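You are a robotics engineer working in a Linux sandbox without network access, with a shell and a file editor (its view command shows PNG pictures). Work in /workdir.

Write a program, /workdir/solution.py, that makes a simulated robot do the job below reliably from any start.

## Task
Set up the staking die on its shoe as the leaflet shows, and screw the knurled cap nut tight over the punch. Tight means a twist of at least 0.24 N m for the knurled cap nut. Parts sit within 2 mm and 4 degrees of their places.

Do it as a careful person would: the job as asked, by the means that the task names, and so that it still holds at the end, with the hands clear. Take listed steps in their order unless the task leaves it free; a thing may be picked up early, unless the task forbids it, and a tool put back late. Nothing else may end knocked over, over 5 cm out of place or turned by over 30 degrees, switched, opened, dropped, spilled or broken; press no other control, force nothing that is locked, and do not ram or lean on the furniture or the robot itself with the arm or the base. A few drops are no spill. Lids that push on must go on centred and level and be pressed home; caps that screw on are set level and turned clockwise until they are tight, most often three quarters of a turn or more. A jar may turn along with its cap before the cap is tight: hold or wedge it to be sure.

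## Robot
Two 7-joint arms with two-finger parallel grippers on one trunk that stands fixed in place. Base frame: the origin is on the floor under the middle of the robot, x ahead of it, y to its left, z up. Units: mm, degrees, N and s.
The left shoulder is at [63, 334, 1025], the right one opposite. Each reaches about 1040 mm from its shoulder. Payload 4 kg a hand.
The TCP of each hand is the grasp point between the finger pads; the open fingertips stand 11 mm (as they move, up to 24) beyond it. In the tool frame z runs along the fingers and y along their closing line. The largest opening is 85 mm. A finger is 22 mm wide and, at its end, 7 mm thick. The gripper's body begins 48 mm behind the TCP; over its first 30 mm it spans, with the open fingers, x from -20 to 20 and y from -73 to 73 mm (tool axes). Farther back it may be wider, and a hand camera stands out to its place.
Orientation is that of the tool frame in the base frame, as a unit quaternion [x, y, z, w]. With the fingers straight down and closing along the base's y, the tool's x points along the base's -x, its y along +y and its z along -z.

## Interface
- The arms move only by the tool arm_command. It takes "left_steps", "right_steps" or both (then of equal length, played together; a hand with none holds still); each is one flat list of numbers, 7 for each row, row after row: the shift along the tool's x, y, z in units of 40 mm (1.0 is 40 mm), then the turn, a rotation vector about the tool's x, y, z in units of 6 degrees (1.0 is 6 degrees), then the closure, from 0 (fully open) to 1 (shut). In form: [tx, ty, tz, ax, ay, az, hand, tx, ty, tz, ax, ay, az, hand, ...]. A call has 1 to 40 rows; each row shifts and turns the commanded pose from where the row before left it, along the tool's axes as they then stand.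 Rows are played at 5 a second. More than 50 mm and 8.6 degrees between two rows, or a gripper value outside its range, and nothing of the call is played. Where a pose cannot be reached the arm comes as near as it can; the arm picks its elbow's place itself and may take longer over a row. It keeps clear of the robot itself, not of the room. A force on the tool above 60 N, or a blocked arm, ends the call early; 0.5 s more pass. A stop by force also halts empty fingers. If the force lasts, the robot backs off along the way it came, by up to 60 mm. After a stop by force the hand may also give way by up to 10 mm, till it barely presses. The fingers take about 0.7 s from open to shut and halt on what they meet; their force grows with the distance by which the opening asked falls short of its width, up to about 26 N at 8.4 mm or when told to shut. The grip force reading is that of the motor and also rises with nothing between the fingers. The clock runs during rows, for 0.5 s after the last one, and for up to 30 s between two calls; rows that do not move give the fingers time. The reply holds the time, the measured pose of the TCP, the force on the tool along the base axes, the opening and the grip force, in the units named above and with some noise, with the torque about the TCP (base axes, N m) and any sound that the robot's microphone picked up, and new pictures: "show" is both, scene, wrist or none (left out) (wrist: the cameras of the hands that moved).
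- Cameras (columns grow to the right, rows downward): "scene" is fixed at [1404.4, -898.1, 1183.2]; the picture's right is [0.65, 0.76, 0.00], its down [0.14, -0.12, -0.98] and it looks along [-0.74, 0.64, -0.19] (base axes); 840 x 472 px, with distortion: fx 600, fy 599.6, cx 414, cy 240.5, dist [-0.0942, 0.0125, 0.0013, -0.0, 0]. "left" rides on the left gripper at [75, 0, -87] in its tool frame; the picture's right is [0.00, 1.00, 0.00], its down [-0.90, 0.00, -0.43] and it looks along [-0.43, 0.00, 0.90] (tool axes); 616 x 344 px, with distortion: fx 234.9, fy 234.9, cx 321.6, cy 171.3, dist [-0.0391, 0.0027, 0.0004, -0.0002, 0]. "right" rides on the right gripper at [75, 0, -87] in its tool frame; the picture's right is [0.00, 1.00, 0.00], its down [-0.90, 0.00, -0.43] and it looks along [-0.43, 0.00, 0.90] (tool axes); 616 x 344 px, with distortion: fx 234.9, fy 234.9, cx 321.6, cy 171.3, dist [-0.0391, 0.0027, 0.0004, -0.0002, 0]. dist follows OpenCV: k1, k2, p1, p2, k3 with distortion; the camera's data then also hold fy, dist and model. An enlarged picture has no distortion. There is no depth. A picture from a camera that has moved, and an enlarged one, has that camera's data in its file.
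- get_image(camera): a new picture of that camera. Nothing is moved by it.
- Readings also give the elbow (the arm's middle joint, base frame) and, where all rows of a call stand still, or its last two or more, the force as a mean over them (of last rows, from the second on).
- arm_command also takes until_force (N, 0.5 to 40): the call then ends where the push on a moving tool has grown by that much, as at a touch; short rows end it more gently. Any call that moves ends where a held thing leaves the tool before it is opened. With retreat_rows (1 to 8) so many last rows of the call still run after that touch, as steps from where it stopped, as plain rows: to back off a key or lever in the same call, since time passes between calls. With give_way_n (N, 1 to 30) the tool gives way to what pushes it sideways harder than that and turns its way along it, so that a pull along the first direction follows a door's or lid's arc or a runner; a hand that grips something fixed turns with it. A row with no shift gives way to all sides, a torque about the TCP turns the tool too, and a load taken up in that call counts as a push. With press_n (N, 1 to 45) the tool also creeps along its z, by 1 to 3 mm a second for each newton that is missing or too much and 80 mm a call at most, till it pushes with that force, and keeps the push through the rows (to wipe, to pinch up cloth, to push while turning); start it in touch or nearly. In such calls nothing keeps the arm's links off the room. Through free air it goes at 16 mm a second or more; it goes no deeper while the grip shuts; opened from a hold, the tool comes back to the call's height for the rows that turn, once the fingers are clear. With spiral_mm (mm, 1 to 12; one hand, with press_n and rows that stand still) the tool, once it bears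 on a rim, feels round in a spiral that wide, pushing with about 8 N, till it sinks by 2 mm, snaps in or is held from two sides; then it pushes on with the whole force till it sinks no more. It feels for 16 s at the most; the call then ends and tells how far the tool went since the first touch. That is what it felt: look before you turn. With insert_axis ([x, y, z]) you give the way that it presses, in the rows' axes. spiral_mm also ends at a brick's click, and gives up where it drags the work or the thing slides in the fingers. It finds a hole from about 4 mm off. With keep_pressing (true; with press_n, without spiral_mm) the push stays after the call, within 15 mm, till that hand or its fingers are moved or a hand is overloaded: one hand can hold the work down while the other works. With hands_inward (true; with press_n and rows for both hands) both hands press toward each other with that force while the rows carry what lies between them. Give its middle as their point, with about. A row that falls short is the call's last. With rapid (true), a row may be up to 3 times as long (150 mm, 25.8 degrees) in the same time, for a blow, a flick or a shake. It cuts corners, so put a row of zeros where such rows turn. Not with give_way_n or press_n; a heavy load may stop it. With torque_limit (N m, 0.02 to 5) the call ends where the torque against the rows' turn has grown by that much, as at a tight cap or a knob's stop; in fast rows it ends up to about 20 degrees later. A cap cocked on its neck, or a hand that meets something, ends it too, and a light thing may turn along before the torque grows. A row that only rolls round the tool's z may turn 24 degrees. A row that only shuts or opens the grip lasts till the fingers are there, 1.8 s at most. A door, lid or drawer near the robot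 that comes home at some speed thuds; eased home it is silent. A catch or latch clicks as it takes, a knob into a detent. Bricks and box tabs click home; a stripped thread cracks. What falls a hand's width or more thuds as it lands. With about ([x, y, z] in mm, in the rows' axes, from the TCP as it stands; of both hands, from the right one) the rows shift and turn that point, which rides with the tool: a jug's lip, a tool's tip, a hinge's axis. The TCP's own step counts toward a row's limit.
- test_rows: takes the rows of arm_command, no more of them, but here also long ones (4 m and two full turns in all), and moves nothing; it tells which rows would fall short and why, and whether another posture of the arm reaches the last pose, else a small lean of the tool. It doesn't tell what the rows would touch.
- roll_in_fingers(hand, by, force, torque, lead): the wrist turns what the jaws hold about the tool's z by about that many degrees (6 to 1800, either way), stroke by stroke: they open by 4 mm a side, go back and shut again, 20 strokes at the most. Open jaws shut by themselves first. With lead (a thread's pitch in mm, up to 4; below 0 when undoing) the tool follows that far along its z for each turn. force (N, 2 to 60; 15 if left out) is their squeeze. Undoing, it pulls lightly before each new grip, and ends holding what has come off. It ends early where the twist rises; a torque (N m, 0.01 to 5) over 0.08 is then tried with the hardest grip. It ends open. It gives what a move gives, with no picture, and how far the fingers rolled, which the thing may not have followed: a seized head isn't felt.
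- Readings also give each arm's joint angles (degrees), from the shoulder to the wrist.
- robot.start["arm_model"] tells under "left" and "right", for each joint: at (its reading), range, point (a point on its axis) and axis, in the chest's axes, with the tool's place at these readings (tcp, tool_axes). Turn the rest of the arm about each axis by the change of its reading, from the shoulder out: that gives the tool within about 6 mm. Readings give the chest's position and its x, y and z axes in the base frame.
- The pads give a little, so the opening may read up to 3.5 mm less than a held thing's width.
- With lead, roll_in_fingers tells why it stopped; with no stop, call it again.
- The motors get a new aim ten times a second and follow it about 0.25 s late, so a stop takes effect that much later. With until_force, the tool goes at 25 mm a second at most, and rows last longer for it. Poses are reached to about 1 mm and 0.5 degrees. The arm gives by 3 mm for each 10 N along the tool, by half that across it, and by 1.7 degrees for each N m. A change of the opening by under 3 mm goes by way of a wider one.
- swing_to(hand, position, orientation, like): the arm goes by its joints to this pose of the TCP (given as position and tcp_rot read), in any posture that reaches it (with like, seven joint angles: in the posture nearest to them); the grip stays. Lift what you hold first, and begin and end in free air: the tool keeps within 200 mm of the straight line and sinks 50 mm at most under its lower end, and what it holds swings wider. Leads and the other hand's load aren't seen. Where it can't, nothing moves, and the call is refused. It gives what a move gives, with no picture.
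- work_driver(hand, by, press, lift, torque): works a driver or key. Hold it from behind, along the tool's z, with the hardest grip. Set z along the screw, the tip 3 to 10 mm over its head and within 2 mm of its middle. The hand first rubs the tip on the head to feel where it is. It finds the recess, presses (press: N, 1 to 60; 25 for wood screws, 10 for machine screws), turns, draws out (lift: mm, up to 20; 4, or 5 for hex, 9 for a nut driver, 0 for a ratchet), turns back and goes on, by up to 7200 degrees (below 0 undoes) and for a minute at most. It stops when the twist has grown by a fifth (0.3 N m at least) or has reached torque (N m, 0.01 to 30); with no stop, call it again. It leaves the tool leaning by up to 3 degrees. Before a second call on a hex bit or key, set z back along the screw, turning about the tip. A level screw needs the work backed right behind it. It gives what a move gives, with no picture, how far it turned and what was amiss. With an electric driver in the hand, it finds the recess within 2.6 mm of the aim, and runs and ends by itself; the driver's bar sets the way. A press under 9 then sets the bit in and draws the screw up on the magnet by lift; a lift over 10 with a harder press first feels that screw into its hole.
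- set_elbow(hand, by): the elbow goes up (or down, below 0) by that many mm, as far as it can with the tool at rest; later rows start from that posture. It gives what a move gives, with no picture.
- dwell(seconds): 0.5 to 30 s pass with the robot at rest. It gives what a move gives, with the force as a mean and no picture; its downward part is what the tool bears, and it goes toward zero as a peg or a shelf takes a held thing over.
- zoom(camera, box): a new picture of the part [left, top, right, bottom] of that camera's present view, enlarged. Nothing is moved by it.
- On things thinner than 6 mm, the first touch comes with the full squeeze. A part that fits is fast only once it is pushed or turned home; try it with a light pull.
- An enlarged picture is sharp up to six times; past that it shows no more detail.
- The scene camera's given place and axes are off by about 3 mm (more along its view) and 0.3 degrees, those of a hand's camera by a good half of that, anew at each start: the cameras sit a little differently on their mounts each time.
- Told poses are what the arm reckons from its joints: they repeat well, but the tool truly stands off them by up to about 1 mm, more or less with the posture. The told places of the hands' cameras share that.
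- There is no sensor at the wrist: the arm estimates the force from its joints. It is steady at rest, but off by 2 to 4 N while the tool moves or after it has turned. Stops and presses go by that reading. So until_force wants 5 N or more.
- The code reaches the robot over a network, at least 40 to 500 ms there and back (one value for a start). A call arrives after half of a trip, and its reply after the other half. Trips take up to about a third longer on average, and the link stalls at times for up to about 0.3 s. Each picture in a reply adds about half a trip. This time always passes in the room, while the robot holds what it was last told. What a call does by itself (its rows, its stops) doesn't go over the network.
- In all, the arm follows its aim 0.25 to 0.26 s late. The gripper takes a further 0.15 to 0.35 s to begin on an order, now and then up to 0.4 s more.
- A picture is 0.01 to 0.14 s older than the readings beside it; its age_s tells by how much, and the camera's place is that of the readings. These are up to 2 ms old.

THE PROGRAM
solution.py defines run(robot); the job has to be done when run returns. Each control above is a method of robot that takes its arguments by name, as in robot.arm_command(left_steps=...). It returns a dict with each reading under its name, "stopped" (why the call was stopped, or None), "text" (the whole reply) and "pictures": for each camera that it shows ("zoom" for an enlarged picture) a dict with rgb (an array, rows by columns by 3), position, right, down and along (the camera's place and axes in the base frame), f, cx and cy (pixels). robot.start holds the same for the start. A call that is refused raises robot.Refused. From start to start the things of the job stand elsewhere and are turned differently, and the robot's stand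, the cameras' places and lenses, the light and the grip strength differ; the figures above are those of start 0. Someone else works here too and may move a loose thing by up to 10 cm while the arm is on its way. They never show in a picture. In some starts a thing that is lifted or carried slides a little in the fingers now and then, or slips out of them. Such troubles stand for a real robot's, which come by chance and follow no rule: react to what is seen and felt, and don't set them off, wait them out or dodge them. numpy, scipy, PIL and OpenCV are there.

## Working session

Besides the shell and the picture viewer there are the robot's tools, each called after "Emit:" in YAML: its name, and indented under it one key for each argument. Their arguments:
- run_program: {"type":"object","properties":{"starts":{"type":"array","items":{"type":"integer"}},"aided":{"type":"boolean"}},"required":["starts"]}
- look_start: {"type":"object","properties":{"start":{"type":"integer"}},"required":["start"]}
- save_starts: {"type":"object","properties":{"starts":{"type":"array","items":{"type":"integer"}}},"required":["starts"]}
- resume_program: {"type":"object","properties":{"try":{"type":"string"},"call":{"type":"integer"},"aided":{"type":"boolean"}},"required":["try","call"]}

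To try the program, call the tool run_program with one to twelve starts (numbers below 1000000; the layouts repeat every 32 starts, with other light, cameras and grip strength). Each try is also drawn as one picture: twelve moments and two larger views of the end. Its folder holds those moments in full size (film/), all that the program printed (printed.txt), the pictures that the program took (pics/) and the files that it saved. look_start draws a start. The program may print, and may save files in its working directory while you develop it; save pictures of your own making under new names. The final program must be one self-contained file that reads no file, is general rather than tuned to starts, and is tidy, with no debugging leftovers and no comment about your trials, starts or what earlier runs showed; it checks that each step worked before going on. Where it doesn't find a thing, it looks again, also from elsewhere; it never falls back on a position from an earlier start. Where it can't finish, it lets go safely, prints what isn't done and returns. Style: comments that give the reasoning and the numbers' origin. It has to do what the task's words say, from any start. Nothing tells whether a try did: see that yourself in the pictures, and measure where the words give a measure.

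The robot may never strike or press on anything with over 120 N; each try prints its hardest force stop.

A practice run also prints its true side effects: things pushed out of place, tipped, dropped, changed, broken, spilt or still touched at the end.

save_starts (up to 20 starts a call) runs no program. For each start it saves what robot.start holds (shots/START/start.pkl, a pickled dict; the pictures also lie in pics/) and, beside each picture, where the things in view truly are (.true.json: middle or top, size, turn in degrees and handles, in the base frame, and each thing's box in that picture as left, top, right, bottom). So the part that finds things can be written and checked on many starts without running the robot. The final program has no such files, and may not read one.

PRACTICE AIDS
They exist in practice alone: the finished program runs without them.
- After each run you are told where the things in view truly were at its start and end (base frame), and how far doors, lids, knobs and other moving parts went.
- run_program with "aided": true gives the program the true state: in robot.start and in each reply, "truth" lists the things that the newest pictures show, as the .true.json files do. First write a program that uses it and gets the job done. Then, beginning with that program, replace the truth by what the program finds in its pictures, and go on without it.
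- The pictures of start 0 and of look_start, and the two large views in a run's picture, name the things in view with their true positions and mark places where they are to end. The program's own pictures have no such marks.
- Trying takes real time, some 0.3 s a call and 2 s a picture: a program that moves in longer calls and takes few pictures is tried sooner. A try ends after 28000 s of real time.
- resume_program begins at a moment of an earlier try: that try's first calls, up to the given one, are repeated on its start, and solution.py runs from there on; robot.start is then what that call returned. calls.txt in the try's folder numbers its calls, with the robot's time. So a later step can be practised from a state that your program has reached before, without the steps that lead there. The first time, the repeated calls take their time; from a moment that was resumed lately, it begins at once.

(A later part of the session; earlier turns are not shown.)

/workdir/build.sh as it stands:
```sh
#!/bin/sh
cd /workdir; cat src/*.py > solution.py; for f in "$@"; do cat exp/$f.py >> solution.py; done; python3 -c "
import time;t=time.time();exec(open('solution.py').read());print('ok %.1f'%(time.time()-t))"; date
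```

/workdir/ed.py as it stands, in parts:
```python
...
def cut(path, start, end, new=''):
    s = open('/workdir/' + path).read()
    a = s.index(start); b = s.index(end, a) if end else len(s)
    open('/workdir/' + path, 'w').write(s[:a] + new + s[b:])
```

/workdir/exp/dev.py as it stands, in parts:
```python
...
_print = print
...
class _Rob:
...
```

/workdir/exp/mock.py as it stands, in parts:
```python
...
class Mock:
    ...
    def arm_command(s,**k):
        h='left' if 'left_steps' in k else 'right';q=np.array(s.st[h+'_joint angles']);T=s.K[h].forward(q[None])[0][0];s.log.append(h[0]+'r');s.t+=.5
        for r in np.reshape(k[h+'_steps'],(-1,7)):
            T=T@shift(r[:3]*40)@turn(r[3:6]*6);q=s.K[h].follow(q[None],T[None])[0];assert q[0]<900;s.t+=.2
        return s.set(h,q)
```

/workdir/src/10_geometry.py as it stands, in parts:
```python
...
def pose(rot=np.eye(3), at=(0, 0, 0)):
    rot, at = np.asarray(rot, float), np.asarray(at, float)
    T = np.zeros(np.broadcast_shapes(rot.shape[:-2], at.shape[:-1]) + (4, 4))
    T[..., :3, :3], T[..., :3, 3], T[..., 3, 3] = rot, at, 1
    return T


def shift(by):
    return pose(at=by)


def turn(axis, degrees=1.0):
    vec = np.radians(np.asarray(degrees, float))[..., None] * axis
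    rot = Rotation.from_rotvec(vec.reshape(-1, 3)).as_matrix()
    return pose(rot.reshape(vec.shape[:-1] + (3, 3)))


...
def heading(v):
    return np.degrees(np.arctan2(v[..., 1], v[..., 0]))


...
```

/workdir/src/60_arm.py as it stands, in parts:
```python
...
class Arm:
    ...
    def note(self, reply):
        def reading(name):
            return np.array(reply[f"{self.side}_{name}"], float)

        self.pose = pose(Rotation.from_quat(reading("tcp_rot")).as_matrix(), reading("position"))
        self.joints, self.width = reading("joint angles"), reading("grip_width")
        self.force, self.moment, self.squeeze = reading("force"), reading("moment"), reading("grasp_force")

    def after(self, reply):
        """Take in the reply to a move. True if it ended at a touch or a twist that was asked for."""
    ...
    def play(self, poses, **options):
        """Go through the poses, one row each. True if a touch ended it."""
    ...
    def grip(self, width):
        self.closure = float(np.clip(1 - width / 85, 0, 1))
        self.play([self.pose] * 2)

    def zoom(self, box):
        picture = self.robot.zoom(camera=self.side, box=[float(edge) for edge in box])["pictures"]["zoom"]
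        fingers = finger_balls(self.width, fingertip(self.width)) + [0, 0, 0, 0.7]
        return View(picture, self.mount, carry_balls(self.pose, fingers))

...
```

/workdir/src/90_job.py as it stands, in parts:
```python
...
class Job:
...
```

```bash
cd /workdir && cat src/90_job* exp/dev.py lg.sh ed.py
```

```text
# ---------------------------------------------------------------------------
# The job
# ---------------------------------------------------------------------------

# The leaflet's steps. place: in the shoe's frame. rise: from how high the part goes straight down, which is 8 mm
# more than it slides in. early: the pads are wider than the punch's head, so it slides its last mm by itself.
Step = namedtuple("Step", "shape place rise early", defaults=[0])
STEPS = [Step(BUSH, (0, 0, 8.5), 20), Step(NEST, (0, 0, 20), 20),
         Step(COLLAR, (62, 0, 20), 80), Step(COLLAR, (-62, 0, 20), 80), Step(PLATE, (0, 0, 60), 40),
         Step(PUNCH, (0, 0, 36), 52, early=8), Step(NUT, (0, 0, 84), 24)]
PITCH, NUT_HOME = 1.5, 78  # the nut sinks 6 mm in four turns


def misfit(shape, T, place):
    """Shift (mm, in base axes) and turn (degrees) by which a pose is off a place."""
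    goal = nearest_twin(shape, place, T)
    return shape.centre(T) - shape.centre(goal), np.linalg.norm(turn_vector(goal, T))


def nearest_twin(shape, place, T):
    """The pose that fits like `place` and is turned the least from T."""
    places = twins(shape, place)
    best = places[np.einsum("nij,ij->n", places[:, :3, :3], T[:3, :3]).argmax()]
    return pose((pointing(best[:3, 2], T[:3, 2]) @ T)[:3, :3], best[:3, 3]) if shape.round else best


class Job:
    def __init__(self, robot):
        # Until the bench has been seen, the hands keep above the height of the shoulders.
        self.bench = Bench(robot.start["chest position"][2] - 15)
        self.arms = [Arm(robot, side, self.bench) for side in ("left", "right")]
        self.arms[0].other, self.arms[1].other = self.arms[::-1]
        self.eyes = Eyes(self.arms, self.bench)
        self.settled = []

    def install(self, step):
        """Move a part till the pictures show it in its place."""
        shape, place = step.shape, self.eyes.shoe.pose @ shift(step.place)
        for _ in range(14):
            try:
                part = self.eyes.locate(shape, self.settled)
                off, tilt = misfit(shape, part.pose, place)
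                if np.linalg.norm(off) < 2 and tilt < (6 if shape.round else 2):
                    self.settled.append(part)
                    part.pose = place
                    return
                move, station = self.plan(part, Site(self.arms, part, shift(step.early * Z) @ place, step.rise))
                self.pick(part, move)
                if station:
                    self.put(move.arm, station.pose, LIFT)
                else:
                    self.put(move.arm, place, step.rise + step.early, step.early)
            except Mishap as mishap:
                print(f"{shape.name}: {mishap}; looking again")
                self.free_hands()
        raise Stuck(f"the {shape.name} would not go into its place")

    def plan(self, part, goal):
        """A grasp, and the station on the bench at which to change grasps if none serves all the way to the goal."""
        start = Site(self.arms, part, part.pose)
        move = best_move(start, goal)
        best, plan = move.cost, (move, None)
        for tried, lie in enumerate(self.stations(part)):
            if best < 6 + tried / 2:
                break
            station = Site(self.arms, part, lie)
            move = best_move(start, station, best)
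            if move.arm:
                # A part that lies upside down takes a further stop; the more upright this one, the better.
                further = 15 - 5 * lie[2, 2]
                cost = move.cost + min(best_move(station, goal, further).cost, further) + 1
                if cost < best:
                    best, plan = cost, (move, station)
        if np.isinf(best):
            raise Mishap("the fingers find no room to take it")
        return plan

    def stations(self, part):
        """Poses in which to lay a part down on bare bench, with room round it and within easy reach."""
        bench, shape = self.bench, part.shape
        points = as_balls(bench.cells, bench.level)
        free = bench.bare & ~bench.strange
        for thing in bench.others(part):
            free[free] = thing.room(as_balls(points[free] + 8 * Z)) > 4
        room = ndimage.distance_transform_edt(free.reshape(bench.CELLS)).ravel() * bench.CELL
        far = np.min([np.linalg.norm(bench.cells - arm.kinematics.shoulder[:2], axis=1) for arm in self.arms], 0)
        worth = np.minimum(room, 45 + shape.size.max() / 3) + np.minimum(bench.inland.ravel(), 120) / 6
        worth -= np.maximum(far - 560, 0) / 6
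        worth[room < shape.size.max() / 2 + 5] = -np.inf
        for _ in range(3):
            spot = points[worth.argmax()]
            if np.isinf(worth.max()):
                return
            for rest in sorted(np.unique(shape.rests, axis=0), key=lambda rest: -rest[2, 2]):
                if rest[2, 2] > -0.5 and abs(rest[2, 1]) < 0.5:
                    for yaw in np.arange(0, 360 if rest[2, 2] < 0.5 else 1 if shape.round else 180, 45):
                        T = turn(Z, 3 * yaw) @ rest
                        yield shift(spot - [*shape.centre(T)[:2], shape.lowest(T)]) @ T
            worth[np.linalg.norm(points - spot, axis=1) < 120] = -np.inf

    def opening(self, part, tool, width):
        """The widest opening round a part that keeps the fingers clear."""
        for gap in (8, 6, 4.5):
            fingers = carry_balls(between(backed_off(tool), tool, 12), finger_balls(width + 2 * gap, fingertip(width)))
            least = carry_balls(tool, finger_balls(width + 2 * LEAST_GAP, fingertip(width)))
            if self.bench.room(fingers, [part]).min() > min(self.bench.room(least, [part]) - 0.3, 4):
                return width + 2 * gap
        return width + 2 * LEAST_GAP

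    def pick(self, part, move):
        arm, shape, width = move.arm, part.shape, move.width
        before = backed_off(move.tool)
        arm.other.park()
        arm.travel(before, move.posture)
        arm.grip(self.opening(part, move.tool, width))
        # It may have been moved meanwhile.
        view = arm.picture(carry(part.pose, shape.corners), 8)
        sighting = fit(shape, part.pose, [view], self.bench.others(part), leeway=(0.3, 0.3, 0.3, 3, 3, 0.2))
        moved = shape.centre(sighting.pose) - part.centre
        if sighting.share < 0.45 * shape.usual or np.linalg.norm(moved) > 2.5:
            raise Mishap("it is not where it was")
        tool, part.pose = shift(moved) @ move.tool, shift(moved) @ part.pose
        opened = arm.width
        if arm.creep(tool) < 2.5:
            arm.grip(0)
        if not -4 < arm.width - width < 2.5:  # the pads give by up to 3.5 mm
            arm.grip(opened)
            arm.line(before)
            raise Mishap("the fingers did not get hold of it")
        arm.take(part, width)
        lifts = shift(np.outer(np.arange(LIFT, 100, 10), Z))  # further if it is still on a pillar or in a hole
        free = self.bench.room(carry_balls(lifts @ part.pose, shape.balls), [part]) > 7
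        arm.line(lifts[free.argmax()] @ tool, 8)

    def put(self, arm, target, rise, early=0):
        """Lower the held part on to a target pose, as far as the hand has room, and let go."""
        part, shape = arm.load, arm.load.shape
        grip = Grips(inverse(arm.held)[None], [arm.span], [0])
        for short in early + np.array([0, 2, 5]):
            site = Site([arm], part, shift(short * Z) @ target, rise - short, grip)
            site.work_out(np.array([0]))
            costs = site.costs[0, 0] + np.abs(site.postures[0, 0] - arm.joints).max(1) / 250
            if np.isfinite(costs.min()):
                break
        else:
            raise Mishap("it can't be put there as it is held")
        arm.travel(shift(site.rise * Z) @ site.tools[0, costs.argmin()], site.postures[0, 0, costs.argmin()])
        for _ in range(5):
            self.eyes.check_load(arm)
            tool = nearest_twin(shape, target, part.pose) @ inverse(arm.held)
            above, ends = shift(rise * Z) @ tool, shift(np.outer(np.arange(-1.5, early + 5), Z)) @ tool
            ends = ends[self.bench.room(carry_balls(ends, hand_balls(arm.span, LEAST_GAP)), [part]) > 0]
            if not len(ends) or not arm.can_reach(above):
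                raise Mishap("it has slid too far in the fingers")
            far_off = np.abs(carry(above @ arm.held, shape.corners) - carry(part.pose, shape.corners)).max() > 4
            arm.line(above, 10)
            if far_off:
                continue
            if arm.creep(ends[0]) < 5.5:
                self.let_go(arm)
                return
            arm.line(above, 10)
        raise Mishap("it does not slide into its place")

    def let_go(self, arm):
        part, arm.load = arm.load, None
        arm.grip(self.opening(part, arm.pose, arm.span))
        arm.line(backed_off(arm.pose), 15)

    def free_hands(self):
        """Lay down what a hand still holds: in a proper lie if it can, else as it is held."""
        for arm in self.arms:
            stations = list(self.stations(arm.load)) if arm.load else []
            if stations:
                shape, T = arm.load.shape, arm.load.pose
                way = shape.centre(stations[0]) - arm.load.centre
                stations.append(shift([*way[:2], self.bench.level - shape.lowest(T)]) @ T)
            for station in stations:
                with suppress(Mishap):
                    if arm.load:
                        self.put(arm, station, LIFT)

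    def screw_down(self, nut):
        """Turn the nut clockwise, stroke by stroke, till it is tight."""
        axis = self.eyes.shoe.pose

        def grasp(height, yaw):  # the fingertips 5 mm above the nut's rim
            return axis @ shift(np.multiply.outer(height + 5 + fingertip(36), Z)) @ turn(Z, yaw) @ turn(X, 180)

        height, yaws = (inverse(axis) @ nut.pose)[2, 3], np.arange(0, 360, 10.0)
        choices = []
        for arm in self.arms:
            tools = grasp(height + 0 * yaws, yaws)
            postures, costs = arm.stances(tools, backed_off(tools))
            costs += np.abs(postures[:, 6]) / 20 + np.abs(postures[:, 3] - 75) / 20
            choices.append((costs.min(), arm, yaws[costs.argmin()] + 120))
        _, arm, first = min(choices, key=lambda choice: choice[0])
        arm.other.park()
        arm.travel(backed_off(grasp(height, first)))
        arm.grip(48)
        arm.creep(grasp(height, first))
        for _ in range(10):
            arm.grip(0)
            by = np.arange(8, 241, 8.0)
            tight = arm.play(grasp(np.maximum(height - PITCH * by / 360, NUT_HOME), first - by), torque_limit=0.25)
            turned = (first - heading((inverse(axis) @ arm.pose)[:3, 0]) + 30) % 360 - 30
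            height = max(height - PITCH * turned / 360, NUT_HOME)
            print("stroke", turned, tight, height, arm.moment, arm.force, arm.squeeze, arm.joints)
            if tight:
                by = turned + np.arange(2, 31, 2.0)
                arm.play(grasp(height + 0 * by, first - by))
                print(arm.moment)
            arm.grip(48)
            if tight and height < NUT_HOME + 0.3:
                break
            back = np.linspace(turned + 30 * tight, 0, 34)[1:]
            arm.play(grasp(height + 0 * back, first - back))
        arm.line(backed_off(arm.pose), 15)


def run(robot):
    job = Job(robot)
    try:
        job.eyes.survey([step.shape for step in STEPS])
        for step in STEPS:
            job.install(step)
        job.screw_down(job.settled[-1])
        print("Done: the die is set up and the cap nut is tight.")
    except (Stuck, Mishap) as trouble:
        missing = [step.shape.name for step in STEPS[len(job.settled):]]
        print(f"Stopped, as {trouble}. Not done: {', '.join(missing + ['tightening the cap nut'])}.")
        job.free_hands()
    for arm in job.arms:
        with suppress(Mishap):
            arm.park()


# ---- development hooks
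import time as _t, pickle as _pk, traceback as _tb
from PIL import Image as _Im
np.set_printoptions(precision=1, suppress=True, linewidth=200)
_S = dict(n=0, t=0, truth={}, t0=_t.time())
def _log(*a): print('%4.0f/%4.0f/%3.0f' % (_S['t'], _t.time() - _S['t0'], _t.process_time()), 'c%d' % _S['n'], *a, flush=True, file=_LOG)
_LOG = open('log.txt', 'w') if __name__ != '__main__' or 1 else None
_print = print
def print(*a, **k):
    if 'file' in k: return _print(*a, **k)
    _log('>>', *a)
    if str(a[0])[:4] in ('Done', 'Stop'): _print(str(a[0])[:100])
def _d(sh, T): return 'none' if T is None else f"{sh.centre(T).round(1)} y{heading(T[:3,0] if abs(T[2,2])>.7 else T[:3,2]):.0f} t{angle(T[:3,2],Z):.1f}"
class _Rob:
    def __init__(s, r): s.r = r; s.start = r.start; s.Refused = r.Refused
    def __getattr__(s, n):
        def f(**k):
            _S['n'] += 1
            try: r = getattr(s.r, n)(**k)
            except s.r.Refused as e:
                _log('REFUSED', n, str(e)[:30], [a.joints for a in _S['job'].arms if a.side == k.get('hand')], np.array(k.get('like', 0)), np.array(k.get('position', 0))); raise
            _S['t'] = r.get('time_s', _S['t'])
            if r.get('truth'): _S['truth'] = r['truth']
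            h = k.get('hand') or ('left' if 'left_steps' in k else 'right')
            if r.get('stopped'): _log('  stop', r['stopped'][:40], r[h + '_position'], r[h + '_force'])
            x = [l for l in r['text'].split('\n') if n != 'zoom' and not any(w in l for w in ['time_s', '_position', 'tcp_rot', '_force:', '_moment', 'grip_width', 'joint angles', '_elbow', 'chest', 'joints allow', 'stopped', 'mean'])]
            if x: _log('  says', x)
            return r
        return f
def _draw(tag, sh, T, views, others=()):
    ims = []
    for v in views:
        im = np.ascontiguousarray((255 * (v.rgb / 255.) ** .7).astype('uint8'))
        if T is not None:
            for u, w in v.project(carry(T, v.edges_of(sh, T, others)[::2, :3])).round().astype(int): cv2.circle(im, (int(u), int(w)), 1, (255, 0, 255), -1)
        ims.append(cv2.resize(im, (616, 346)))
    _Im.fromarray(np.hstack(ims)).save('d%03d_%s.jpg' % (_S['n'], tag), quality=85)
def _tru(sh): return [(t['centre'], t['tilt']) for t in _S['truth'] if t['name'] == sh.name]
def _wrap(cls, name, after=None, before=None):
    f = getattr(cls, name)
    def g(*a, **k):
        if before: before(*a, **k)
        r = f(*a, **k)
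        if after: after(r, *a, **k)
        return r
    setattr(cls, name, g)
_V, _F, _REC = [], [], []
def _keep(v, *a):
    _V.append(v); del _V[:-4]; v.no = _S['n']
_wrap(Arm, 'zoom', _keep)
_fit = fit
def fit(*a, **k):
    s = _fit(*a, **k); _F.append(s); return s
def _sh(): 
    r = ' '.join('%.2f/%.0f' % (s.share, s.merit) for s in sorted(_F, key=lambda s: -s.merit)[:2]); _F.clear(); return r
def _rec(kind, e, part, views, **more):
    _REC.append(dict(kind=kind, n=_S['n'], shape=part.shape.name, pose=part.pose, before=_S.get('before'), level=e.bench.level, truth=_tru(part.shape), others=[(t.shape.name, t.pose) for t in e.bench.others(part)],
                     views=[dict(png=cv2.imencode('.png', v.rgb)[1], f=v.f, centre=v.centre, camera=v.camera, covers=v.covers) for v in views], **more))
def _insp(r, e, part, *a):
    _log('inspect', part.shape.name, r, _d(part.shape, part.pose), _sh(), _tru(part.shape)); _draw('insp', part.shape, part.pose, _V[-4::2], e.bench.others(part)); _rec('inspect', e, part, _V[-4::2], found=r)
def _pre(e, part, *a): _F.clear(); _S['before'] = part.pose
_wrap(Eyes, 'inspect', _insp, _pre)
_wrap(Eyes, 'add', lambda r, e, sh, *a, **k: _log('add', sh.name, _d(sh, r and r.pose), _sh()), lambda *a, **k: _F.clear())
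_wrap(Eyes, 'calibrate', lambda r, e, *a: _log('calibrated', e.shoe.pose[:3, 3], heading(e.shoe.pose[:3, 0]).round(2), _sh(), [(a.mount.error[:3, 3], 10 * turn_vector(np.eye(4), a.mount.error)) for a in e.arms]))
def _cl0(e, arm, *a): _F.clear(); _S['held'] = arm.held; _S['before'] = arm.pose @ arm.held
def _cl(r, e, arm, *a):
    p = arm.load; A, B = _S['held'], arm.held
    _log('load', 'shift', p.shape.centre(B) - p.shape.centre(A), 'turn', A[:3, :3] @ turn_vector(A, B), _d(p.shape, p.pose), _sh(), _tru(p.shape)); _draw('load', p.shape, p.pose, _V[-1:]); _rec('load', e, p, _V[-1:], tool=arm.pose, span=arm.span)
_wrap(Eyes, 'check_load', _cl, _cl0)
_wrap(Job, 'plan', lambda r, j, part, *a: _log('plan', r[0].arm.side, 'cost %.1f w%.0f lean %.0f th %.0f' % (r[0].cost, r[0].width, angle(r[0].tool[:3, 2], -Z), angle(r[0].tool[:3, 2], -part.pose[:3, 2])), 'STATION ' + _d(part.shape, r[1].pose) if r[1] else ''))
_wrap(Arm, 'take', lambda r, a, part, *x: _log('took', a.width, a.squeeze, 'last look', _sh()))
_wrap(Arm, 'creep', lambda r, a, *x, **k: _log('creep short %.1f' % r, a.force))
_SH = {s.name: s for s in [SHOE, LEAFLET, PEG_RACK, RIB_RACK, PLATE, NEST, COLLAR, BUSH, NUT, PUNCH]}
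class _P(_pk.Pickler):
    def persistent_id(s, o): return o.name if isinstance(o, Shape) else None
class _U(_pk.Unpickler):
    def persistent_load(s, n): return _SH[n]
def _job(r, j, *a): _S['job'] = j
_wrap(Job, '__init__', _job)
def _snap(*a):
    import gzip
    j = _S['job']; b = {k: v for k, v in j.bench.__dict__.items() if k != 'cells'}
    b['inland'] = b['inland'].astype('float16'); b['clutter'] = [(h, d.astype('float16')) for h, d in b['clutter']]
    with gzip.open('snap%03d.gz' % _S['n'], 'wb', 1) as f: _P(f).dump((b, j.eyes.shoe, j.settled, [(a.mount.error, a.closure, a.joints) for a in j.arms]))
_wrap(Eyes, 'locate', None, _snap); _wrap(Job, 'screw_down', None, _snap); _wrap(Job, 'plan', None, _snap)
def _restore(j, path):
    import gzip
    b, j.eyes.shoe, j.settled, arms = _U(gzip.open(path)).load(); j.bench.__dict__.update(b)
    j.bench.inland = j.bench.inland.astype(float); j.bench.clutter = [(h, d.astype(float)) for h, d in j.bench.clutter]
    for a, (m, c, q) in zip(j.arms, arms): a.mount.error, a.closure = m, c
    return [q for m, c, q in arms]
def _resume(path):
    def survey(e, *a): _restore(_S['job'], path)
    Eyes.survey = survey; inst = Job.install
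    Job.install = lambda j, step: None if len(j.settled) > [s is step for s in STEPS].index(True) else inst(j, step)
_run = run
def run(robot):
    try: _run(_Rob(robot))
    except Exception as e:
        _log(_tb.format_exc()); _print('CRASH', repr(e))
    finally:
        _log('end'); _pk.dump(_REC, open('rec.pkl', 'wb'))
#!/bin/sh
# lg.sh run pattern nlines : compact log from first match
grep -m1 -A${3:-20} -- "$2" /workdir/runs/$1/log.txt | sed -E 's/^ *[0-9]+\/ *[0-9]+\/ *[0-9]+ //; s/black staking |orange |brass anvil |red stop |knurled cap //; s/\.0\b//g; s/  +/ /g; s/; looking again//; s/\[ /[/g' | grep -v "stop stopped in row" | cut -c1-${4:-170}
def sub(path, old, new, count=1):
    s = open('/workdir/' + path).read()
    assert s.count(old) >= 1, ('missing', path, old[:60])
    assert count == 0 or s.count(old) == count, ('count', s.count(old), path, old[:60])
    open('/workdir/' + path, 'w').write(s.replace(old, new))
def cut(path, start, end, new=''):
    s = open('/workdir/' + path).read()
    a = s.index(start); b = s.index(end, a) if end else len(s)
    open('/workdir/' + path, 'w').write(s[:a] + new + s[b:])
```

```bash
cd /workdir && ls runs | tail -30; tail -40 runs/021_start65/calls.txt | cut -c1-200; tail -30 runs/021_start65/log.txt | cut -c1-250; cat exp/q.py
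```

```text
015_start328
016_start321
016_start322
016_start323
016_start324
016_start325
016_start326
016_start327
016_start329
016_start330
016_start331
017_start97
018_start97
019_start97
020_start97
021_start352
021_start354
021_start355
021_start356
021_start359
021_start360
021_start361
021_start362
021_start368
021_start369
021_start373
021_start65
022_start355
023_start355
024_start356
248 606.9 s zoom
249 612.2 s arm_command
250 618.7 s swing_to
251 620.6 s arm_command
252 624.5 s arm_command
253 626.9 s arm_command
254 633.9 s arm_command
255 635.5 s arm_command
256 643.0 s arm_command
257 645.3 s arm_command
258 652.2 s arm_command
259 653.9 s arm_command
260 661.4 s arm_command
261 663.1 s arm_command
262 670.0 s arm_command
263 671.7 s arm_command
264 679.2 s arm_command
265 681.6 s arm_command
266 689.7 s arm_command
267 692.1 s arm_command
268 699.6 s arm_command
269 702.0 s arm_command
270 709.0 s arm_command
271 710.6 s arm_command
272 718.2 s arm_command
273 720.6 s arm_command
274 727.5 s arm_command
275 729.2 s arm_command
276 736.7 s arm_command
277 738.6 s arm_command
278 747.5 s arm_command
279 749.4 s arm_command
280 756.9 s arm_command
281 758.6 s arm_command
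282 766.0 s arm_command
283 767.7 s arm_command
284 775.2 s arm_command
285 777.1 s arm_command
286 778.3 s arm_command
287 782.2 s arm_command
 465/ 672/ 70 c184 load shift [-0.1  0.1  0.3] turn [ 0.5 -0.3  0.3] [514.   55.9 852. ] y-0 t0.6 0.65/493 0.65/493 [([514.0, 56.0, 852.0], 1)]
 472/ 677/ 70 c186 creep short 1.8 [ 1.6 -2.6  0.4]
 487/ 692/ 72 c195 inspect punch plate True [514.   55.6 813.7] y0 t0.7 0.73/1092 0.73/1092 0.72/1075 0.29/233 [([515.0, 55.0, 814.0], 0)]
 498/ 702/ 74 c201 inspect black staking punch True [578.1 -35.8 746.5] y-146 t84.3 0.59/262 0.59/261 0.58/260 0.25/65 [([578.0, -36.0, 747.0], 84)]
 498/ 702/ 74 c201 plan right cost 0.9 w18 lean 2 th 83 
 511/ 709/ 74 c205 creep short 0.4 [3.1 1.  0.7]
 513/ 710/ 74 c206 took 17.9 20.9 last look 0.51/121
 522/ 719/ 75 c209 load shift [ 0.7  1.  -0.1] turn [ 0.  -0.5 -0.2] [514.8  55.2 868. ] y88 t1.0 0.58/123 0.58/123 [([516.0, 54.0, 868.0], 1)]
 529/ 725/ 75 c211 creep short 1.6 [1.  2.5 1.7]
 549/ 743/ 77 c222 inspect black staking punch True [515.4  55.2 807.2] y86 t0.2 0.60/159 0.59/159 0.18/8 0.11/1 [([515.0, 55.0, 807.0], 0)]
 560/ 755/ 78 c228 inspect knurled cap nut True [ 460.  -128.6  752.1] y-59 t0.1 0.48/236 0.48/234 0.45/219 [([460.0, -129.0, 752.0], 0)]
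 560/ 756/ 79 c228 plan left cost 0.4 w36 lean 0 th 0 
 579/ 767/ 79 c233 creep short 1.2 [1.2 0.  0. ]
 581/ 768/ 79 c234 took 35.5 20.7 last look 0.49/139
 586/ 775/ 80 c237 load shift [-0.1 -0.6 -0.2] turn [ 0.2  0.3 -0. ] [514.2  56.1 860.8] y-17 t0.3 0.48/132 0.48/131 [([514.0, 56.0, 860.0], 0)]
 591/ 778/ 80 c239 creep short 1.9 [-0.6 -0.8  3.8]
 606/ 792/ 81 c248 inspect knurled cap nut True [514.6  54.6 836.2] y64 t0.6 0.59/315 0.59/311 0.58/304 0.31/106 [([515.0, 55.0, 836.0], 0)]
 624/ 803/ 81 c252 creep short 0.3 [-0.3  0.2  0.5]
 634/ 820/ 81 c254 >> stroke 240.13457870946576 False 82.99943925537734 [-0.1  0.3 -0.2] [2.  1.  2.4] 20.9 [ 63.8  56.6  53.   69.4 -43.9  74.  -92.8]
 652/ 839/ 81 c258 >> stroke 240.13471506545358 False 81.99887794260462 [-0.3 -0.1 -0.2] [0.6 2.8 1. ] 21.0 [ 63.9  56.5  53.   69.9 -44.2  73.7 -92.4]
 670/ 856/ 81 c262 >> stroke 239.97225878134032 False 80.9989935310157 [-0.3 -0.2 -0.3] [0.  1.8 1.1] 21.2 [ 63.8  56.7  52.6  69.3 -43.5  73.8 -93. ]
 690/ 874/ 81 c266 >> stroke 239.8115262634753 False 79.99977883825122 [ 0.  -0.1 -0.1] [0.9 0.  0.7] 20.5 [ 64.3  56.7  53.4  70.4 -44.6  73.1 -91.8]
 709/ 894/ 81 c270 >> stroke 239.97308606562626 False 78.99989097964445 [-0.3 -0.2 -0.2] [-1.3  1.5  2.3] 20.6 [ 64.1  56.8  53.3  70.2 -44.7  73.3 -92.1]
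 728/ 914/ 81 c274 >> stroke 239.97330852757364 False 78.0000021941129 [-0.6  0.1 -0.1] [ 0.5  3.4 -2.5] 20.4 [ 64.   56.9  53.   70.1 -44.5  73.3 -92.1]
 748/ 943/ 81 c278 >> stroke 239.5623022479893 False 78 [-0.3 -0.1 -0.1] [0.2 0.9 0.3] 20.4 [ 64.4  57.2  54.1  70.4 -45.3  73.5 -91.2]
 766/ 968/ 81 c282 >> stroke 239.8850829925688 False 78 [ 0.   0.1 -0.1] [ 0.9 -0.8  1.9] 20.5 [ 64.1  57.1  53.4  69.8 -44.6  73.7 -92. ]
 778/ 978/ 81 c286   stop stopped in row 2 (right hand): the torqu [514.6, 55.5, 845.7] [-0.1, 0.5, 0.2]
 778/ 978/ 81 c286 >> stroke 1.5632855198399795 True 78 [-0.1 -0.1 -0.1] [-0.1  0.5  0.2] 20.3 [ 39.9  48.9  -0.5  68.9   0.5  62.  117.9]
 782/ 982/ 81 c287 >> [-0.2 -0.   0.2]
 782/ 982/ 81 c287 end

def run(robot):
    R=_Rob(robot);j=Job(R);j.bench.level=745;j.bench.walls=[]
    a=min(j.arms,key=lambda a:a.width);a.closure=1;K=a.kinematics;print(a.side,a.joints,a.pose[:3,3],a.pose[:3,2],a.pose[:3,0])
    a.line(shift(50*Z)@a.pose);q0=a.joints.copy();print(q0)
    def tr(tag,q):
        T=K.forward(np.linspace(a.joints,q,20));z=T[0][:,2,3];w=T[1][:,5,2]
        c=a.can_swing(a.joints,q);ok=a.swing(q);print(tag,ok,c,q,'sag',round(min(z[0],z[-1])-z.min()),'wrist',round(min(w[0],w[-1])-w.min()),np.abs(a.joints-q).max().round())
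        if ok: print('   back',a.swing(q0))
    tr('tiny',q0+[2,0,0,0,0,0,0])
    for yaw in range(0,360,60):
        g=shift([564,35,900])@turn(Z,yaw)@turn(X,180);q,c=a.stances(g[None])
        if np.isfinite(c[0]):tr(yaw,K.trace(q[0],g[None])[0])
```

```bash
cd /workdir && cat > exp/q.py <<'EOF'

def run(robot):
    np.set_printoptions(precision=3)
    R=_Rob(robot);j=Job(R);j.bench.level=745;j.bench.walls=[]
    a=min(j.arms,key=lambda a:a.width);a.closure=1;K=a.kinematics;_print(a.side,a.joints,a.pose[:3,3])
    def nut(tag):
        r=robot.zoom(camera=a.side,box=[200,150,420,344])
        _print(tag,[ {k:v for k,v in t.items() if k not in('box','name','size','boxes')} for t in r['truth'] if 'nut' in t['name']], a.joints[6], a.squeeze, a.width, a.moment)
    nut('start')
    r=robot.dwell(seconds=1);_print(r['text'])
    a.grip(48); a.play(a.pose@turn(Z,-np.arange(10,41,10.)));a.grip(0)
    a.play(a.pose@turn(Z,np.arange(23,231,23.)));nut('fast')
EOF
./build.sh dev q
```

```text
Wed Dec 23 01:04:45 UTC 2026
```

Emit:
resume_program:
  try: "021_start65"
  call: 287
  aided: true

```text
start 65: the program ran to its end; ended at 795 s after 7 calls; force stops 0; side effects: die cap is still touched; picture: runs/025_start65/film.png
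truly, at the start (base frame, mm): brass anvil bush middle [511.0, -72.0, 752.0], turned 142.0 degrees; orange nest plate middle [342.0, -50.0, 762.0], turned 103.0 degrees; punch plate middle [399.0, 138.0, 764.0], turned 15.0 degrees; black staking punch middle [578.0, -36.0, 747.0], turned -57.0 degrees; red stop collar middle [576.0, 158.0, 760.0], turned 49.0 degrees; red stop collar middle [604.0, -102.0, 760.0], turned -126.0 degrees; knurled cap nut middle [460.0, -129.0, 752.0], turned -11.0 degrees; leaflet middle [549.0, 330.0, 873.0], turned 6.0 degrees
truly, at the end (base frame, mm): brass anvil bush middle [515.0, 55.0, 760.0], turned 149.0 degrees; orange nest plate middle [515.0, 55.0, 768.0], turned -180.0 degrees; punch plate middle [515.0, 55.0, 814.0], turned 0.0 degrees; black staking punch middle [515.0, 55.0, 807.0], turned -165.0 degrees; red stop collar middle [453.0, 55.0, 780.0], turned 34.0 degrees; red stop collar middle [577.0, 55.0, 780.0], turned -85.0 degrees; knurled cap nut middle [515.0, 55.0, 830.0], turned 9.0 degrees; leaflet middle [549.0, 330.0, 873.0], turned 6.0 degrees; scorched impeller middle [878.0, -15.0, 756.0], turned 0.0 degrees
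right [43.  48.8  5.8 68.9 -5.  62.4 92.3] [514.7  55.2 846.1]
start [{'centre': [515.0, 55.0, 830.0], 'yaw': 10.0, 'tilt': 0, 'foot_top_z': [818.0, 843.0]}] 92.3 20.6 35.5 [-0.23 -0.02  0.18]
time_s: 784.7
left_position: [318.6, 370.2, 1110.0]
left_tcp_rot: [0.996, 0.001, 0.087, 0.0]
left_force: [-0.2, -1.2, -0.2]
left_mean force: [-0.12, -1.24, -0.42]
left_moment: [0.35, -0.09, 0.05]
left_grip_width: 85.1
left_grasp_force: 0.0
left_joint angles: [1.4, -15.0, 8.9, 107.9, 1.1, 77.0, 7.1]
left_elbow: [-48.1, 337.9, 1431.9]
right_position: [514.7, 55.2, 846.1]
right_tcp_rot: [0.431, 0.903, 0.001, 0.0]
right_force: [-0.1, -0.5, -0.5]
right_mean force: [-0.57, 0.25, 0.4]
right_moment: [0.02, -0.05, 0.02]
right_grip_width: 35.5
right_grasp_force: 19.9
right_joint angles: [43.0, 48.8, 5.8, 68.9, -5.0, 62.4, 92.2]
right_elbow: [295.9, -117.9, 1301.0]
chest position: [0.1, -0.1, 1024.9]
chest axes: [[1.0, 0.0, 0.0], [0.0, 1.0, 0.0], [0.0, 0.0, 1.0]]
fast [{'centre': [515.0, 55.0, 830.0], 'yaw': 9.0, 'tilt': 0, 'foot_top_z': [818.0, 843.0]}] -68.4 20.9 35.8 [-0.3  -0.15 -0.03]
```

```bash
cd /workdir && cat > exp/nutx.py <<'EOF'

def setup(robot):
    global a, nut, ax, g, yaw
    np.set_printoptions(precision=2)
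    R=_Rob(robot);j=Job(R);j.bench.level=745;j.bench.walls=[]
    a=min(j.arms,key=lambda a:a.width);a.closure=1
    def nut(tag):
        r=robot.zoom(camera=a.side,box=[200,150,420,344])
        _print(tag,[ t['yaw'] for t in r['truth'] if 'nut' in t['name']], 'j7',a.joints[6], a.squeeze, a.width, a.moment[2], a.force)
    ax=shift(a.pose[:3,3]*[1,1,0]+846.0*Z)
    def g(y,dz=0): return ax@shift(dz*Z)@turn(Z,y)@turn(X,180)
    def yaw(): return heading(a.pose[:3,0])
    nut('start')
def back(by,dz=0):
    a.grip(46); a.play(g(yaw()+np.linspace(0,by,int(by/7.5)+2)[1:],dz))
def roll(step,n,**k):
    a.after(a.robot.arm_command(**{a.side+'_steps':[0,0,0,0,0,step/6,a.closure]*n},**k))
EOF
cat > exp/q.py <<'EOF'
def run(robot):
    setup(robot)
    back(200);a.grip(0)
    roll(1,30);nut('slow')
    roll(8,5);nut('8')
    roll(24,5);nut('24')
    for i in range(3):
        back(200);a.grip(0);roll(24,8);nut('24 again')
    for i in range(3):
        back(200);a.grip(0)
        try: roll(66,3,rapid=True);nut('rapid')
        except robot.Refused as e: _print(e);roll(25,8,rapid=True);nut('rapid')
    back(100)
    r=robot.roll_in_fingers(hand=a.side,by=180,force=60,torque=1.0,lead=0.1);_print(r['text'][-400:]);a.note(r);nut('rif')
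EOF
./build.sh dev nutx q
```

```text
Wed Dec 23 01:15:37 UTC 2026
```

Emit:
resume_program:
  try: "021_start65"
  call: 274
  aided: true

```text
start 65: the program ran to its end; ended at 857 s after 47 calls; force stops 0; side effects: none; picture: runs/026_start65/film.png
truly, at the start (base frame, mm): brass anvil bush middle [511.0, -72.0, 752.0], turned 142.0 degrees; orange nest plate middle [342.0, -50.0, 762.0], turned 103.0 degrees; punch plate middle [399.0, 138.0, 764.0], turned 15.0 degrees; black staking punch middle [578.0, -36.0, 747.0], turned -57.0 degrees; red stop collar middle [576.0, 158.0, 760.0], turned 49.0 degrees; red stop collar middle [604.0, -102.0, 760.0], turned -126.0 degrees; knurled cap nut middle [460.0, -129.0, 752.0], turned -11.0 degrees; leaflet middle [549.0, 330.0, 873.0], turned 6.0 degrees
truly, at the end (base frame, mm): brass anvil bush middle [515.0, 55.0, 760.0], turned 149.0 degrees; orange nest plate middle [515.0, 55.0, 768.0], turned -180.0 degrees; punch plate middle [515.0, 55.0, 814.0], turned 0.0 degrees; black staking punch middle [515.0, 55.0, 807.0], turned -165.0 degrees; red stop collar middle [453.0, 55.0, 780.0], turned 34.0 degrees; red stop collar middle [577.0, 55.0, 780.0], turned -85.0 degrees; knurled cap nut middle [515.0, 55.0, 830.0], turned 7.0 degrees; leaflet middle [549.0, 330.0, 873.0], turned 6.0 degrees; scorched impeller middle [878.0, -15.0, 756.0], turned 0.0 degrees
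start [31.0] j7 -92.1 21.1 35.8 -0.12 [ 0.5  3.4 -2.5]
slow [16.0] j7 59.2 20.1 35.8 0.14 [-0.4  2.1 -2.4]
8 [14.0] j7 24.7 20.8 35.8 0.03 [ 1.1  1.1 -1. ]
24 [13.0] j7 -77.6 20.7 35.5 -0.1 [1.6 2.3 0.7]
24 again [10.0] j7 -65.0 21.1 35.8 -0.11 [1.9 1.2 2.5]
24 again [9.0] j7 -57.2 21.6 35.5 0.04 [ 1.7  1.7 -1.1]
24 again [9.0] j7 -48.5 20.9 35.8 0.0 [-0.6  3.6 -1.5]
row 1 steps farther than a row can; nothing moved
rapid [8.0] j7 -48.3 20.2 35.8 -0.05 [ 0.6  0.7 -0.1]
row 1 steps farther than a row can; nothing moved
rapid [8.0] j7 -47.9 20.6 35.8 0.05 [1.9 4.4 0.1]
row 1 steps farther than a row can; nothing moved
rapid [7.0] j7 -47.7 20.7 35.8 -0.08 [-0.7  2.4 -0.7]
.888, 0.0, 0.0]
right_force: [-1.1, 2.4, -1.1]
right_mean force: [-0.8, 1.53, -2.19]
right_moment: [-0.43, -0.17, -0.08]
right_grip_width: 54.1
right_grasp_force: 0.0
right_joint angles: [65.1, 58.1, 56.3, 70.0, -47.1, 74.8, -136.3]
right_elbow: [219.0, -7.2, 1243.0]
chest position: [0.1, -0.1, 1024.9]
chest axes: [[1.0, 0.0, 0.0], [0.0, 1.0, 0.0], [0.0, 0.0, 1.0]]
fingers rolled: 180.0
strokes: 2
rif [7.0] j7 -136.3 0.0 54.1 -0.08 [-1.1  2.4 -1.1]
```

```bash
cd /workdir && for s in 65 352 356 360 361 362 369; do echo == $s; grep -E "stroke" runs/021_start$s/log.txt | sed -E 's/^ *[0-9]+\/ *[0-9]+\/ *[0-9]+ //; s/(\.[0-9])[0-9]+/\1/g' | cut -c1-90; done
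```

```text
== 65
c254 >> stroke 240.1 False 82.9 [-0.1  0.3 -0.2] [2.  1.  2.4] 20.9 [ 63.8  56.6  53.   69
c258 >> stroke 240.1 False 81.9 [-0.3 -0.1 -0.2] [0.6 2.8 1. ] 21.0 [ 63.9  56.5  53.   69
c262 >> stroke 239.9 False 80.9 [-0.3 -0.2 -0.3] [0.  1.8 1.1] 21.2 [ 63.8  56.7  52.6  69
c266 >> stroke 239.8 False 79.9 [ 0.  -0.1 -0.1] [0.9 0.  0.7] 20.5 [ 64.3  56.7  53.4  70
c270 >> stroke 239.9 False 78.9 [-0.3 -0.2 -0.2] [-1.3  1.5  2.3] 20.6 [ 64.1  56.8  53.3 
c274 >> stroke 239.9 False 78.0 [-0.6  0.1 -0.1] [ 0.5  3.4 -2.5] 20.4 [ 64.   56.9  53.  
c278 >> stroke 239.5 False 78 [-0.3 -0.1 -0.1] [0.2 0.9 0.3] 20.4 [ 64.4  57.2  54.1  70.4
c282 >> stroke 239.8 False 78 [ 0.   0.1 -0.1] [ 0.9 -0.8  1.9] 20.5 [ 64.1  57.1  53.4  6
c286 >> stroke 1.5 True 78 [-0.1 -0.1 -0.1] [-0.1  0.5  0.2] 20.3 [ 39.9  48.9  -0.5  68.9
== 352
c231 >> stroke 239.7 False 83.0 [ 0.1 -0.2  0. ] [ 1.4  4.4 -1.8] 25.7 [-12.1  51.7 -59.9 
c235 >> stroke 240.0 False 82.0 [ 0.2 -0.1  0.1] [ 1.1  0.3 -4.4] 25.4 [-11.9  52.  -59.9 
c239 >> stroke 127.5 True 81.4 [ 0.1  0.2 -0. ] [ 1.5 -2.   2.3] 25.8 [  1.1  40.8 -32.1  
== 356
c360 >> stroke 239.7 False 83.0 [0.3 0.3 0.1] [ 1.5 -1.4  1.2] 43.4 [ -6.4  58.2 -53.6  70
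c364 >> stroke 240.4 False 81.9 [-0.   0.1  0.1] [-0.6 -0.5 -0.9] 43.9 [ -6.5  58.6 -54.2 
c368 >> stroke 240.1 False 80.9 [0.  0.1 0.1] [-0.6 -0.1 -0.5] 44.0 [ -6.   58.4 -53.4  70
c372 >> stroke 240.1 False 79.9 [ 0.1 -0.1  0. ] [-0.3 -0.9 -0.1] 43.2 [ -6.3  58.6 -53.8 
c376 >> stroke 240.0 False 78.9 [ 0.2  0.3 -0.1] [ 1.5 -0.8  1.2] 43.5 [ -6.5  58.7 -54.1 
c380 >> stroke 239.7 False 78 [ 0.1 -0.2  0.1] [ 0.3 -1.9  1. ] 42.5 [ -6.3  59.  -54.2  7
c384 >> stroke 16.9 True 78 [-0.   0.1 -0.3] [ 0.1  1.1 -0.7] 43.4 [  15.9   47.4   -2.9  
== 360
c347 >> stroke 38.0 True 83.8 [0.2 0.  0.2] [-1.7 -1.1  1.4] 41.7 [34.9 50.8  6.6 63.5 -5.
== 361
c295 >> stroke 239.9 False 83.0 [ 0.1 -0.   0.1] [ 1.6  0.1 -1.1] 39.8 [  4.   57.5 -54.  
c299 >> stroke 239.9 False 82.0 [ 0.1 -0.1  0.2] [ 0.1 -0.2 -2.8] 41.0 [  3.8  58.1 -54.9 
c303 >> stroke 201.8 True 81.1 [0.  0.1 0.1] [-0.3 -0.7  0.1] 40.7 [  6.3  55.  -47.3  73.
== 362
c448 >> stroke 41.5 True 83.8 [ 0.3  0.2 -0. ] [ 2.5 -1.7  0.8] 33.6 [ 13.4  47.3  -8.   7
== 369
c260 >> stroke 239.6 False 83.0 [ 0.2 -0.3 -0.1] [-1.7 -1.4  3.2] 40.1 [ -4.7  53.2 -58.6 
c264 >> stroke 240.2 False 82.0 [0.2 0.1 0.1] [0.8 1.3 1.5] 39.6 [ -4.9  53.4 -58.8  88.4 
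c268 >> stroke 239.7 False 81.0 [0.3 0.  0.1] [ 3.3 -2.9 -0.5] 40.3 [ -4.6  53.1 -58.2  88
c272 >> stroke 239.9 False 80.0 [ 0.5 -0.1  0.2] [ 0.7 -2.   1.2] 39.5 [ -4.5  53.5 -58.6 
c276 >> stroke 239.6 False 79.0 [0.1 0.1 0.1] [ 0.5 -3.4  3.2] 39.6 [ -4.7  53.3 -58.4  89
c280 >> stroke 240.0 False 78.0 [0.2 0.  0.2] [2.6 0.7 0.5] 39.1 [ -4.8  53.9 -59.   88.6 
c284 >> stroke 29.5 True 78 [-0.2 -0.1 -0.4] [1.7 0.5 0.4] 39.5 [ 23.3  39.   -5.4  90.2  
```

```bash
cd /workdir && cat > exp/q.py <<'EOF'
def run(robot):
    setup(robot)
    back(110)
    y0=yaw()
    def scan(n=40,truth=False):
        m=[];t=[]
        for k in range(1,n+1):
            a.play([g(y0+12-k)]);m.append(a.moment[2])
            if truth and k%4==0:
                r=robot.zoom(camera=a.side,box=[200,150,420,344]);t+=[x['yaw'] for x in r['truth'] if 'nut' in x['name']]
        if truth:_print('true',t)
        return np.array(m)
    def goto(y): a.play(g(np.linspace(yaw(),yaw()+(y-yaw()+180)%360-180,22)[1:]))
    B=[]
    for i in range(3): goto(y0+12);B.append(scan())
    goto(y0);a.grip(0);M=[]
    for i in range(4): goto(y0+12);M.append(scan(truth=i in(0,3)))
    _print('open',np.mean(B,0).reshape(-1,4).mean(1),np.std(B))
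    for m in M:_print('shut',m.reshape(-1,4).mean(1))
    _print('mean',np.mean(M,0).reshape(-1,2).mean(1))
    nut('after')
    for i in range(4):
        back(200 if i else 100);a.grip(0);roll(24,8);nut('24 again')
    a.grip(50)
EOF
./build.sh dev nutx q
```

```text
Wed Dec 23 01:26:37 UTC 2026
```

Emit:
resume_program:
  try: "021_start356"
  call: 380
  aided: true

```text
refused: call: 1 to 377 in that try
```

```bash
cd /workdir && tail -8 runs/021_start356/calls.txt; grep -E "c380|c384" runs/021_start356/log.txt | cut -c1-60
```

```text
370 805.6 s arm_command
371 807.4 s arm_command
372 816.4 s arm_command
373 817.8 s arm_command
374 825.0 s arm_command
375 826.6 s arm_command
376 827.9 s arm_command
377 831.4 s arm_command
 816/1134/ 92 c380 >> stroke 239.7924332026139 False 78 [ 0.
 828/1143/ 92 c384   stop stopped in row 4 (left hand): the 
 828/1143/ 92 c384 >> stroke 16.927149507082675 True 78 [-0.
```

Emit:
resume_program:
  try: "021_start356"
  call: 372
  aided: true

```text
start 356: the program ran to its end; ended at 1135 s after 334 calls; force stops 0; side effects: none; picture: runs/027_start356/film.png
truly, at the start (base frame, mm): brass anvil bush middle [680.0, -10.0, 752.0], turned -138.0 degrees; orange nest plate middle [389.0, 57.0, 752.0], turned -78.0 degrees; punch plate middle [532.0, 261.0, 758.0], turned -26.0 degrees; black staking punch middle [566.0, 57.0, 747.0], turned -131.0 degrees; red stop collar middle [655.0, 55.0, 760.0], turned -100.0 degrees; red stop collar middle [857.0, 72.0, 760.0], turned 27.0 degrees; knurled cap nut middle [808.0, -64.0, 758.0], turned 1.0 degrees; leaflet middle [605.0, 436.0, 873.0], turned 2.0 degrees
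truly, at the end (base frame, mm): brass anvil bush middle [615.0, 155.0, 760.0], turned -109.0 degrees; orange nest plate middle [615.0, 155.0, 768.0], turned 0.0 degrees; punch plate middle [615.0, 155.0, 814.0], turned 0.0 degrees; red stop collar middle [677.0, 155.0, 780.0], turned -93.0 degrees; red stop collar middle [553.0, 155.0, 780.0], turned 69.0 degrees; knurled cap nut middle [615.0, 155.0, 830.0], turned 27.0 degrees; leaflet middle [605.0, 436.0, 873.0], turned 2.0 degrees; scorched impeller middle [978.0, 85.0, 756.0], turned 0.0 degrees
start [53.0] j7 92.6 43.4 35.5 0.06 [ 2.1 -3.   1.3]
true [60.0, 56.0, 53.0, 49.0, 45.0, 42.0, 39.0, 36.0, 35.0, 34.0]
true [60.0, 58.0, 54.0, 50.0, 46.0, 43.0, 40.0, 37.0, 36.0, 35.0]
open [0.1  0.1  0.08 0.1  0.07 0.07 0.08 0.07 0.09 0.08] 0.05007217013693557
shut [0.14 0.11 0.07 0.05 0.12 0.23 0.41 0.49 0.42 0.4 ]
shut [0.1  0.13 0.19 0.27 0.21 0.28 0.34 0.38 0.41 0.38]
shut [0.15 0.11 0.19 0.1  0.13 0.21 0.29 0.44 0.52 0.36]
shut [0.08 0.07 0.05 0.1  0.2  0.22 0.4  0.33 0.36 0.28]
mean [0.12 0.11 0.1  0.12 0.13 0.12 0.12 0.13 0.15 0.18 0.2  0.27 0.35 0.37 0.38 0.44 0.45 0.4  0.38 0.33]
after [35.0] j7 19.1 43.0 36.0 0.31 [ 7.4  6.3 -0.3]
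24 again [30.0] j7 98.0 44.1 36.0 0.38 [-3.5  4.8  2.1]
24 again [29.0] j7 89.2 43.9 35.5 0.56 [-4.2  4.4  2. ]
24 again [28.0] j7 80.5 44.0 36.0 0.45 [-5.   3.1  1.2]
24 again [27.0] j7 70.8 42.6 35.5 0.36 [-5.2  2.2  1.8]
```

```bash
cd /workdir && ls runs/021_start65 | grep -v "^d[0-9]"; ls runs/021_start65/pics | tail -6; ls runs/021_start65/film; cat runs/021_start65/pics/$(ls runs/021_start65/pics | grep json | tail -1) | head -c 1200; du -sh runs; df -h . | tail -1
```

```text
calls.txt
film
film.png
log.txt
pics
printed.txt
rec.pkl
solution.py
281_zoom.json
281_zoom.png
284_zoom.json
284_zoom.png
285_zoom.json
285_zoom.png
00_0s.png
01_36s.png
02_74s.png
03_101s.png
04_168s.png
05_217s.png
06_275s.png
07_341s.png
08_436s.png
09_513s.png
10_643s.png
11_782s.png
{"position": [571.0, 151.7, 1015.7], "right": [0.8657, -0.5007, 0.0008], "down": [-0.3641, -0.6283, 0.6875], "along": [-0.3437, -0.5954, -0.7262], "f": 306.6, "cx": 307.3, "cy": 239.3, "age_s": 0.032}1.4G	runs
/dev/vda        252G  2.9G   79G   4% /
```

```bash
cd /workdir && python3 - <<'EOF'
from ed import *
cut('exp/q.py',"    for i in range(4):\n        back(200 if","", '''    goto(y0+12)
    for i in range(12):
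        back(60 if i else 30);a.grip(0);y=yaw();r=a.play(g(y-np.arange(1,9)*7.5),torque_limit=0.26) if i<4 else a.after(a.robot.arm_command(**{a.side+'_steps':[0,0,0,0,0,20/6,1]*3},torque_limit=0.26));nut('lim %s %.0f'%(r,(y-yaw())%360))
        a.grip(46);goto(y-60)
    a.grip(50)
''')
EOF
./build.sh dev nutx q
```

```text
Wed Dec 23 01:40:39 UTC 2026
```

Emit:
resume_program:
  try: "021_start65"
  call: 274
  aided: true

```text
start 65: the program ran to its end; ended at 1290 s after 399 calls; force stops 0; side effects: none; picture: runs/028_start65/film.png
truly, at the start (base frame, mm): brass anvil bush middle [511.0, -72.0, 752.0], turned 142.0 degrees; orange nest plate middle [342.0, -50.0, 762.0], turned 103.0 degrees; punch plate middle [399.0, 138.0, 764.0], turned 15.0 degrees; black staking punch middle [578.0, -36.0, 747.0], turned -57.0 degrees; red stop collar middle [576.0, 158.0, 760.0], turned 49.0 degrees; red stop collar middle [604.0, -102.0, 760.0], turned -126.0 degrees; knurled cap nut middle [460.0, -129.0, 752.0], turned -11.0 degrees; leaflet middle [549.0, 330.0, 873.0], turned 6.0 degrees
truly, at the end (base frame, mm): brass anvil bush middle [515.0, 55.0, 760.0], turned 149.0 degrees; orange nest plate middle [515.0, 55.0, 768.0], turned -180.0 degrees; punch plate middle [515.0, 55.0, 814.0], turned 0.0 degrees; red stop collar middle [453.0, 55.0, 780.0], turned 35.0 degrees; red stop collar middle [577.0, 56.0, 780.0], turned -85.0 degrees; knurled cap nut middle [515.0, 55.0, 830.0], turned 13.0 degrees; leaflet middle [549.0, 330.0, 873.0], turned 6.0 degrees
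start [31.0] j7 -92.1 21.1 35.8 -0.12 [ 0.5  3.4 -2.5]
true [40.0, 36.0, 32.0, 29.0, 26.0, 23.0, 22.0, 20.0, 17.0, 15.0]
true [12.0, 12.0, 11.0, 11.0, 11.0, 10.0, 10.0, 9.0, 9.0, 10.0]
open [-0.26 -0.22 -0.25 -0.26 -0.23 -0.26 -0.27 -0.29 -0.28 -0.29] 0.05274144217048129
shut [-0.19 -0.22 -0.29 -0.26 -0.18 -0.15 -0.12 -0.11  0.01  0.04]
shut [-0.15 -0.1  -0.06 -0.01 -0.02  0.03 -0.05 -0.06 -0.14 -0.06]
shut [-0.12  0.07 -0.06 -0.14 -0.03  0.08  0.08  0.01 -0.02 -0.11]
shut [-0.05  0.13  0.06  0.02 -0.02  0.1   0.05 -0.03 -0.1  -0.16]
mean [-0.19 -0.07 -0.03 -0.03 -0.08 -0.09 -0.1  -0.09 -0.08 -0.04  0.01  0.01 -0.02 -0.   -0.02 -0.07 -0.06 -0.07 -0.08 -0.07]
after [10.0] j7 -18.3 20.6 35.5 -0.15 [1.1 1.3 2.5]
lim False 60 [11.0] j7 -9.8 20.8 35.8 0.05 [ 2.6  1.2 -0.5]
lim True 2 [11.0] j7 40.1 20.6 35.5 -0.11 [ 0.2 -1.  -0.2]
lim True 18 [11.0] j7 25.9 21.1 35.5 -0.11 [3.6 1.1 0.4]
lim True 3 [11.0] j7 38.5 20.3 35.8 -0.13 [ 0.1  0.  -1.2]
lim True 36 [11.0] j7 18.1 20.3 35.5 0.03 [-1.2  2.  -0.1]
lim True 4 [11.0] j7 47.6 20.8 35.8 -0.08 [ 1.6  1.5 -1.9]
lim True 3 [14.0] j7 48.5 20.4 35.8 -0.15 [-0.6 -0.9  1.1]
lim True 17 [13.0] j7 40.7 20.7 35.5 0.03 [-1.   1.3 -2.7]
lim True 20 [13.0] j7 39.9 20.7 35.8 -0.17 [-1.9 -0.8 -1.2]
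lim True 37 [13.0] j7 24.8 20.8 35.8 -0.21 [-1.4 -1.4  2.2]
lim False 60 [12.0] j7 5.3 20.4 35.8 0.01 [-0.2  0.6 -0.8]
lim True 1 [13.0] j7 60.1 20.5 35.8 -0.12 [-0.9  1.6  0.1]
```

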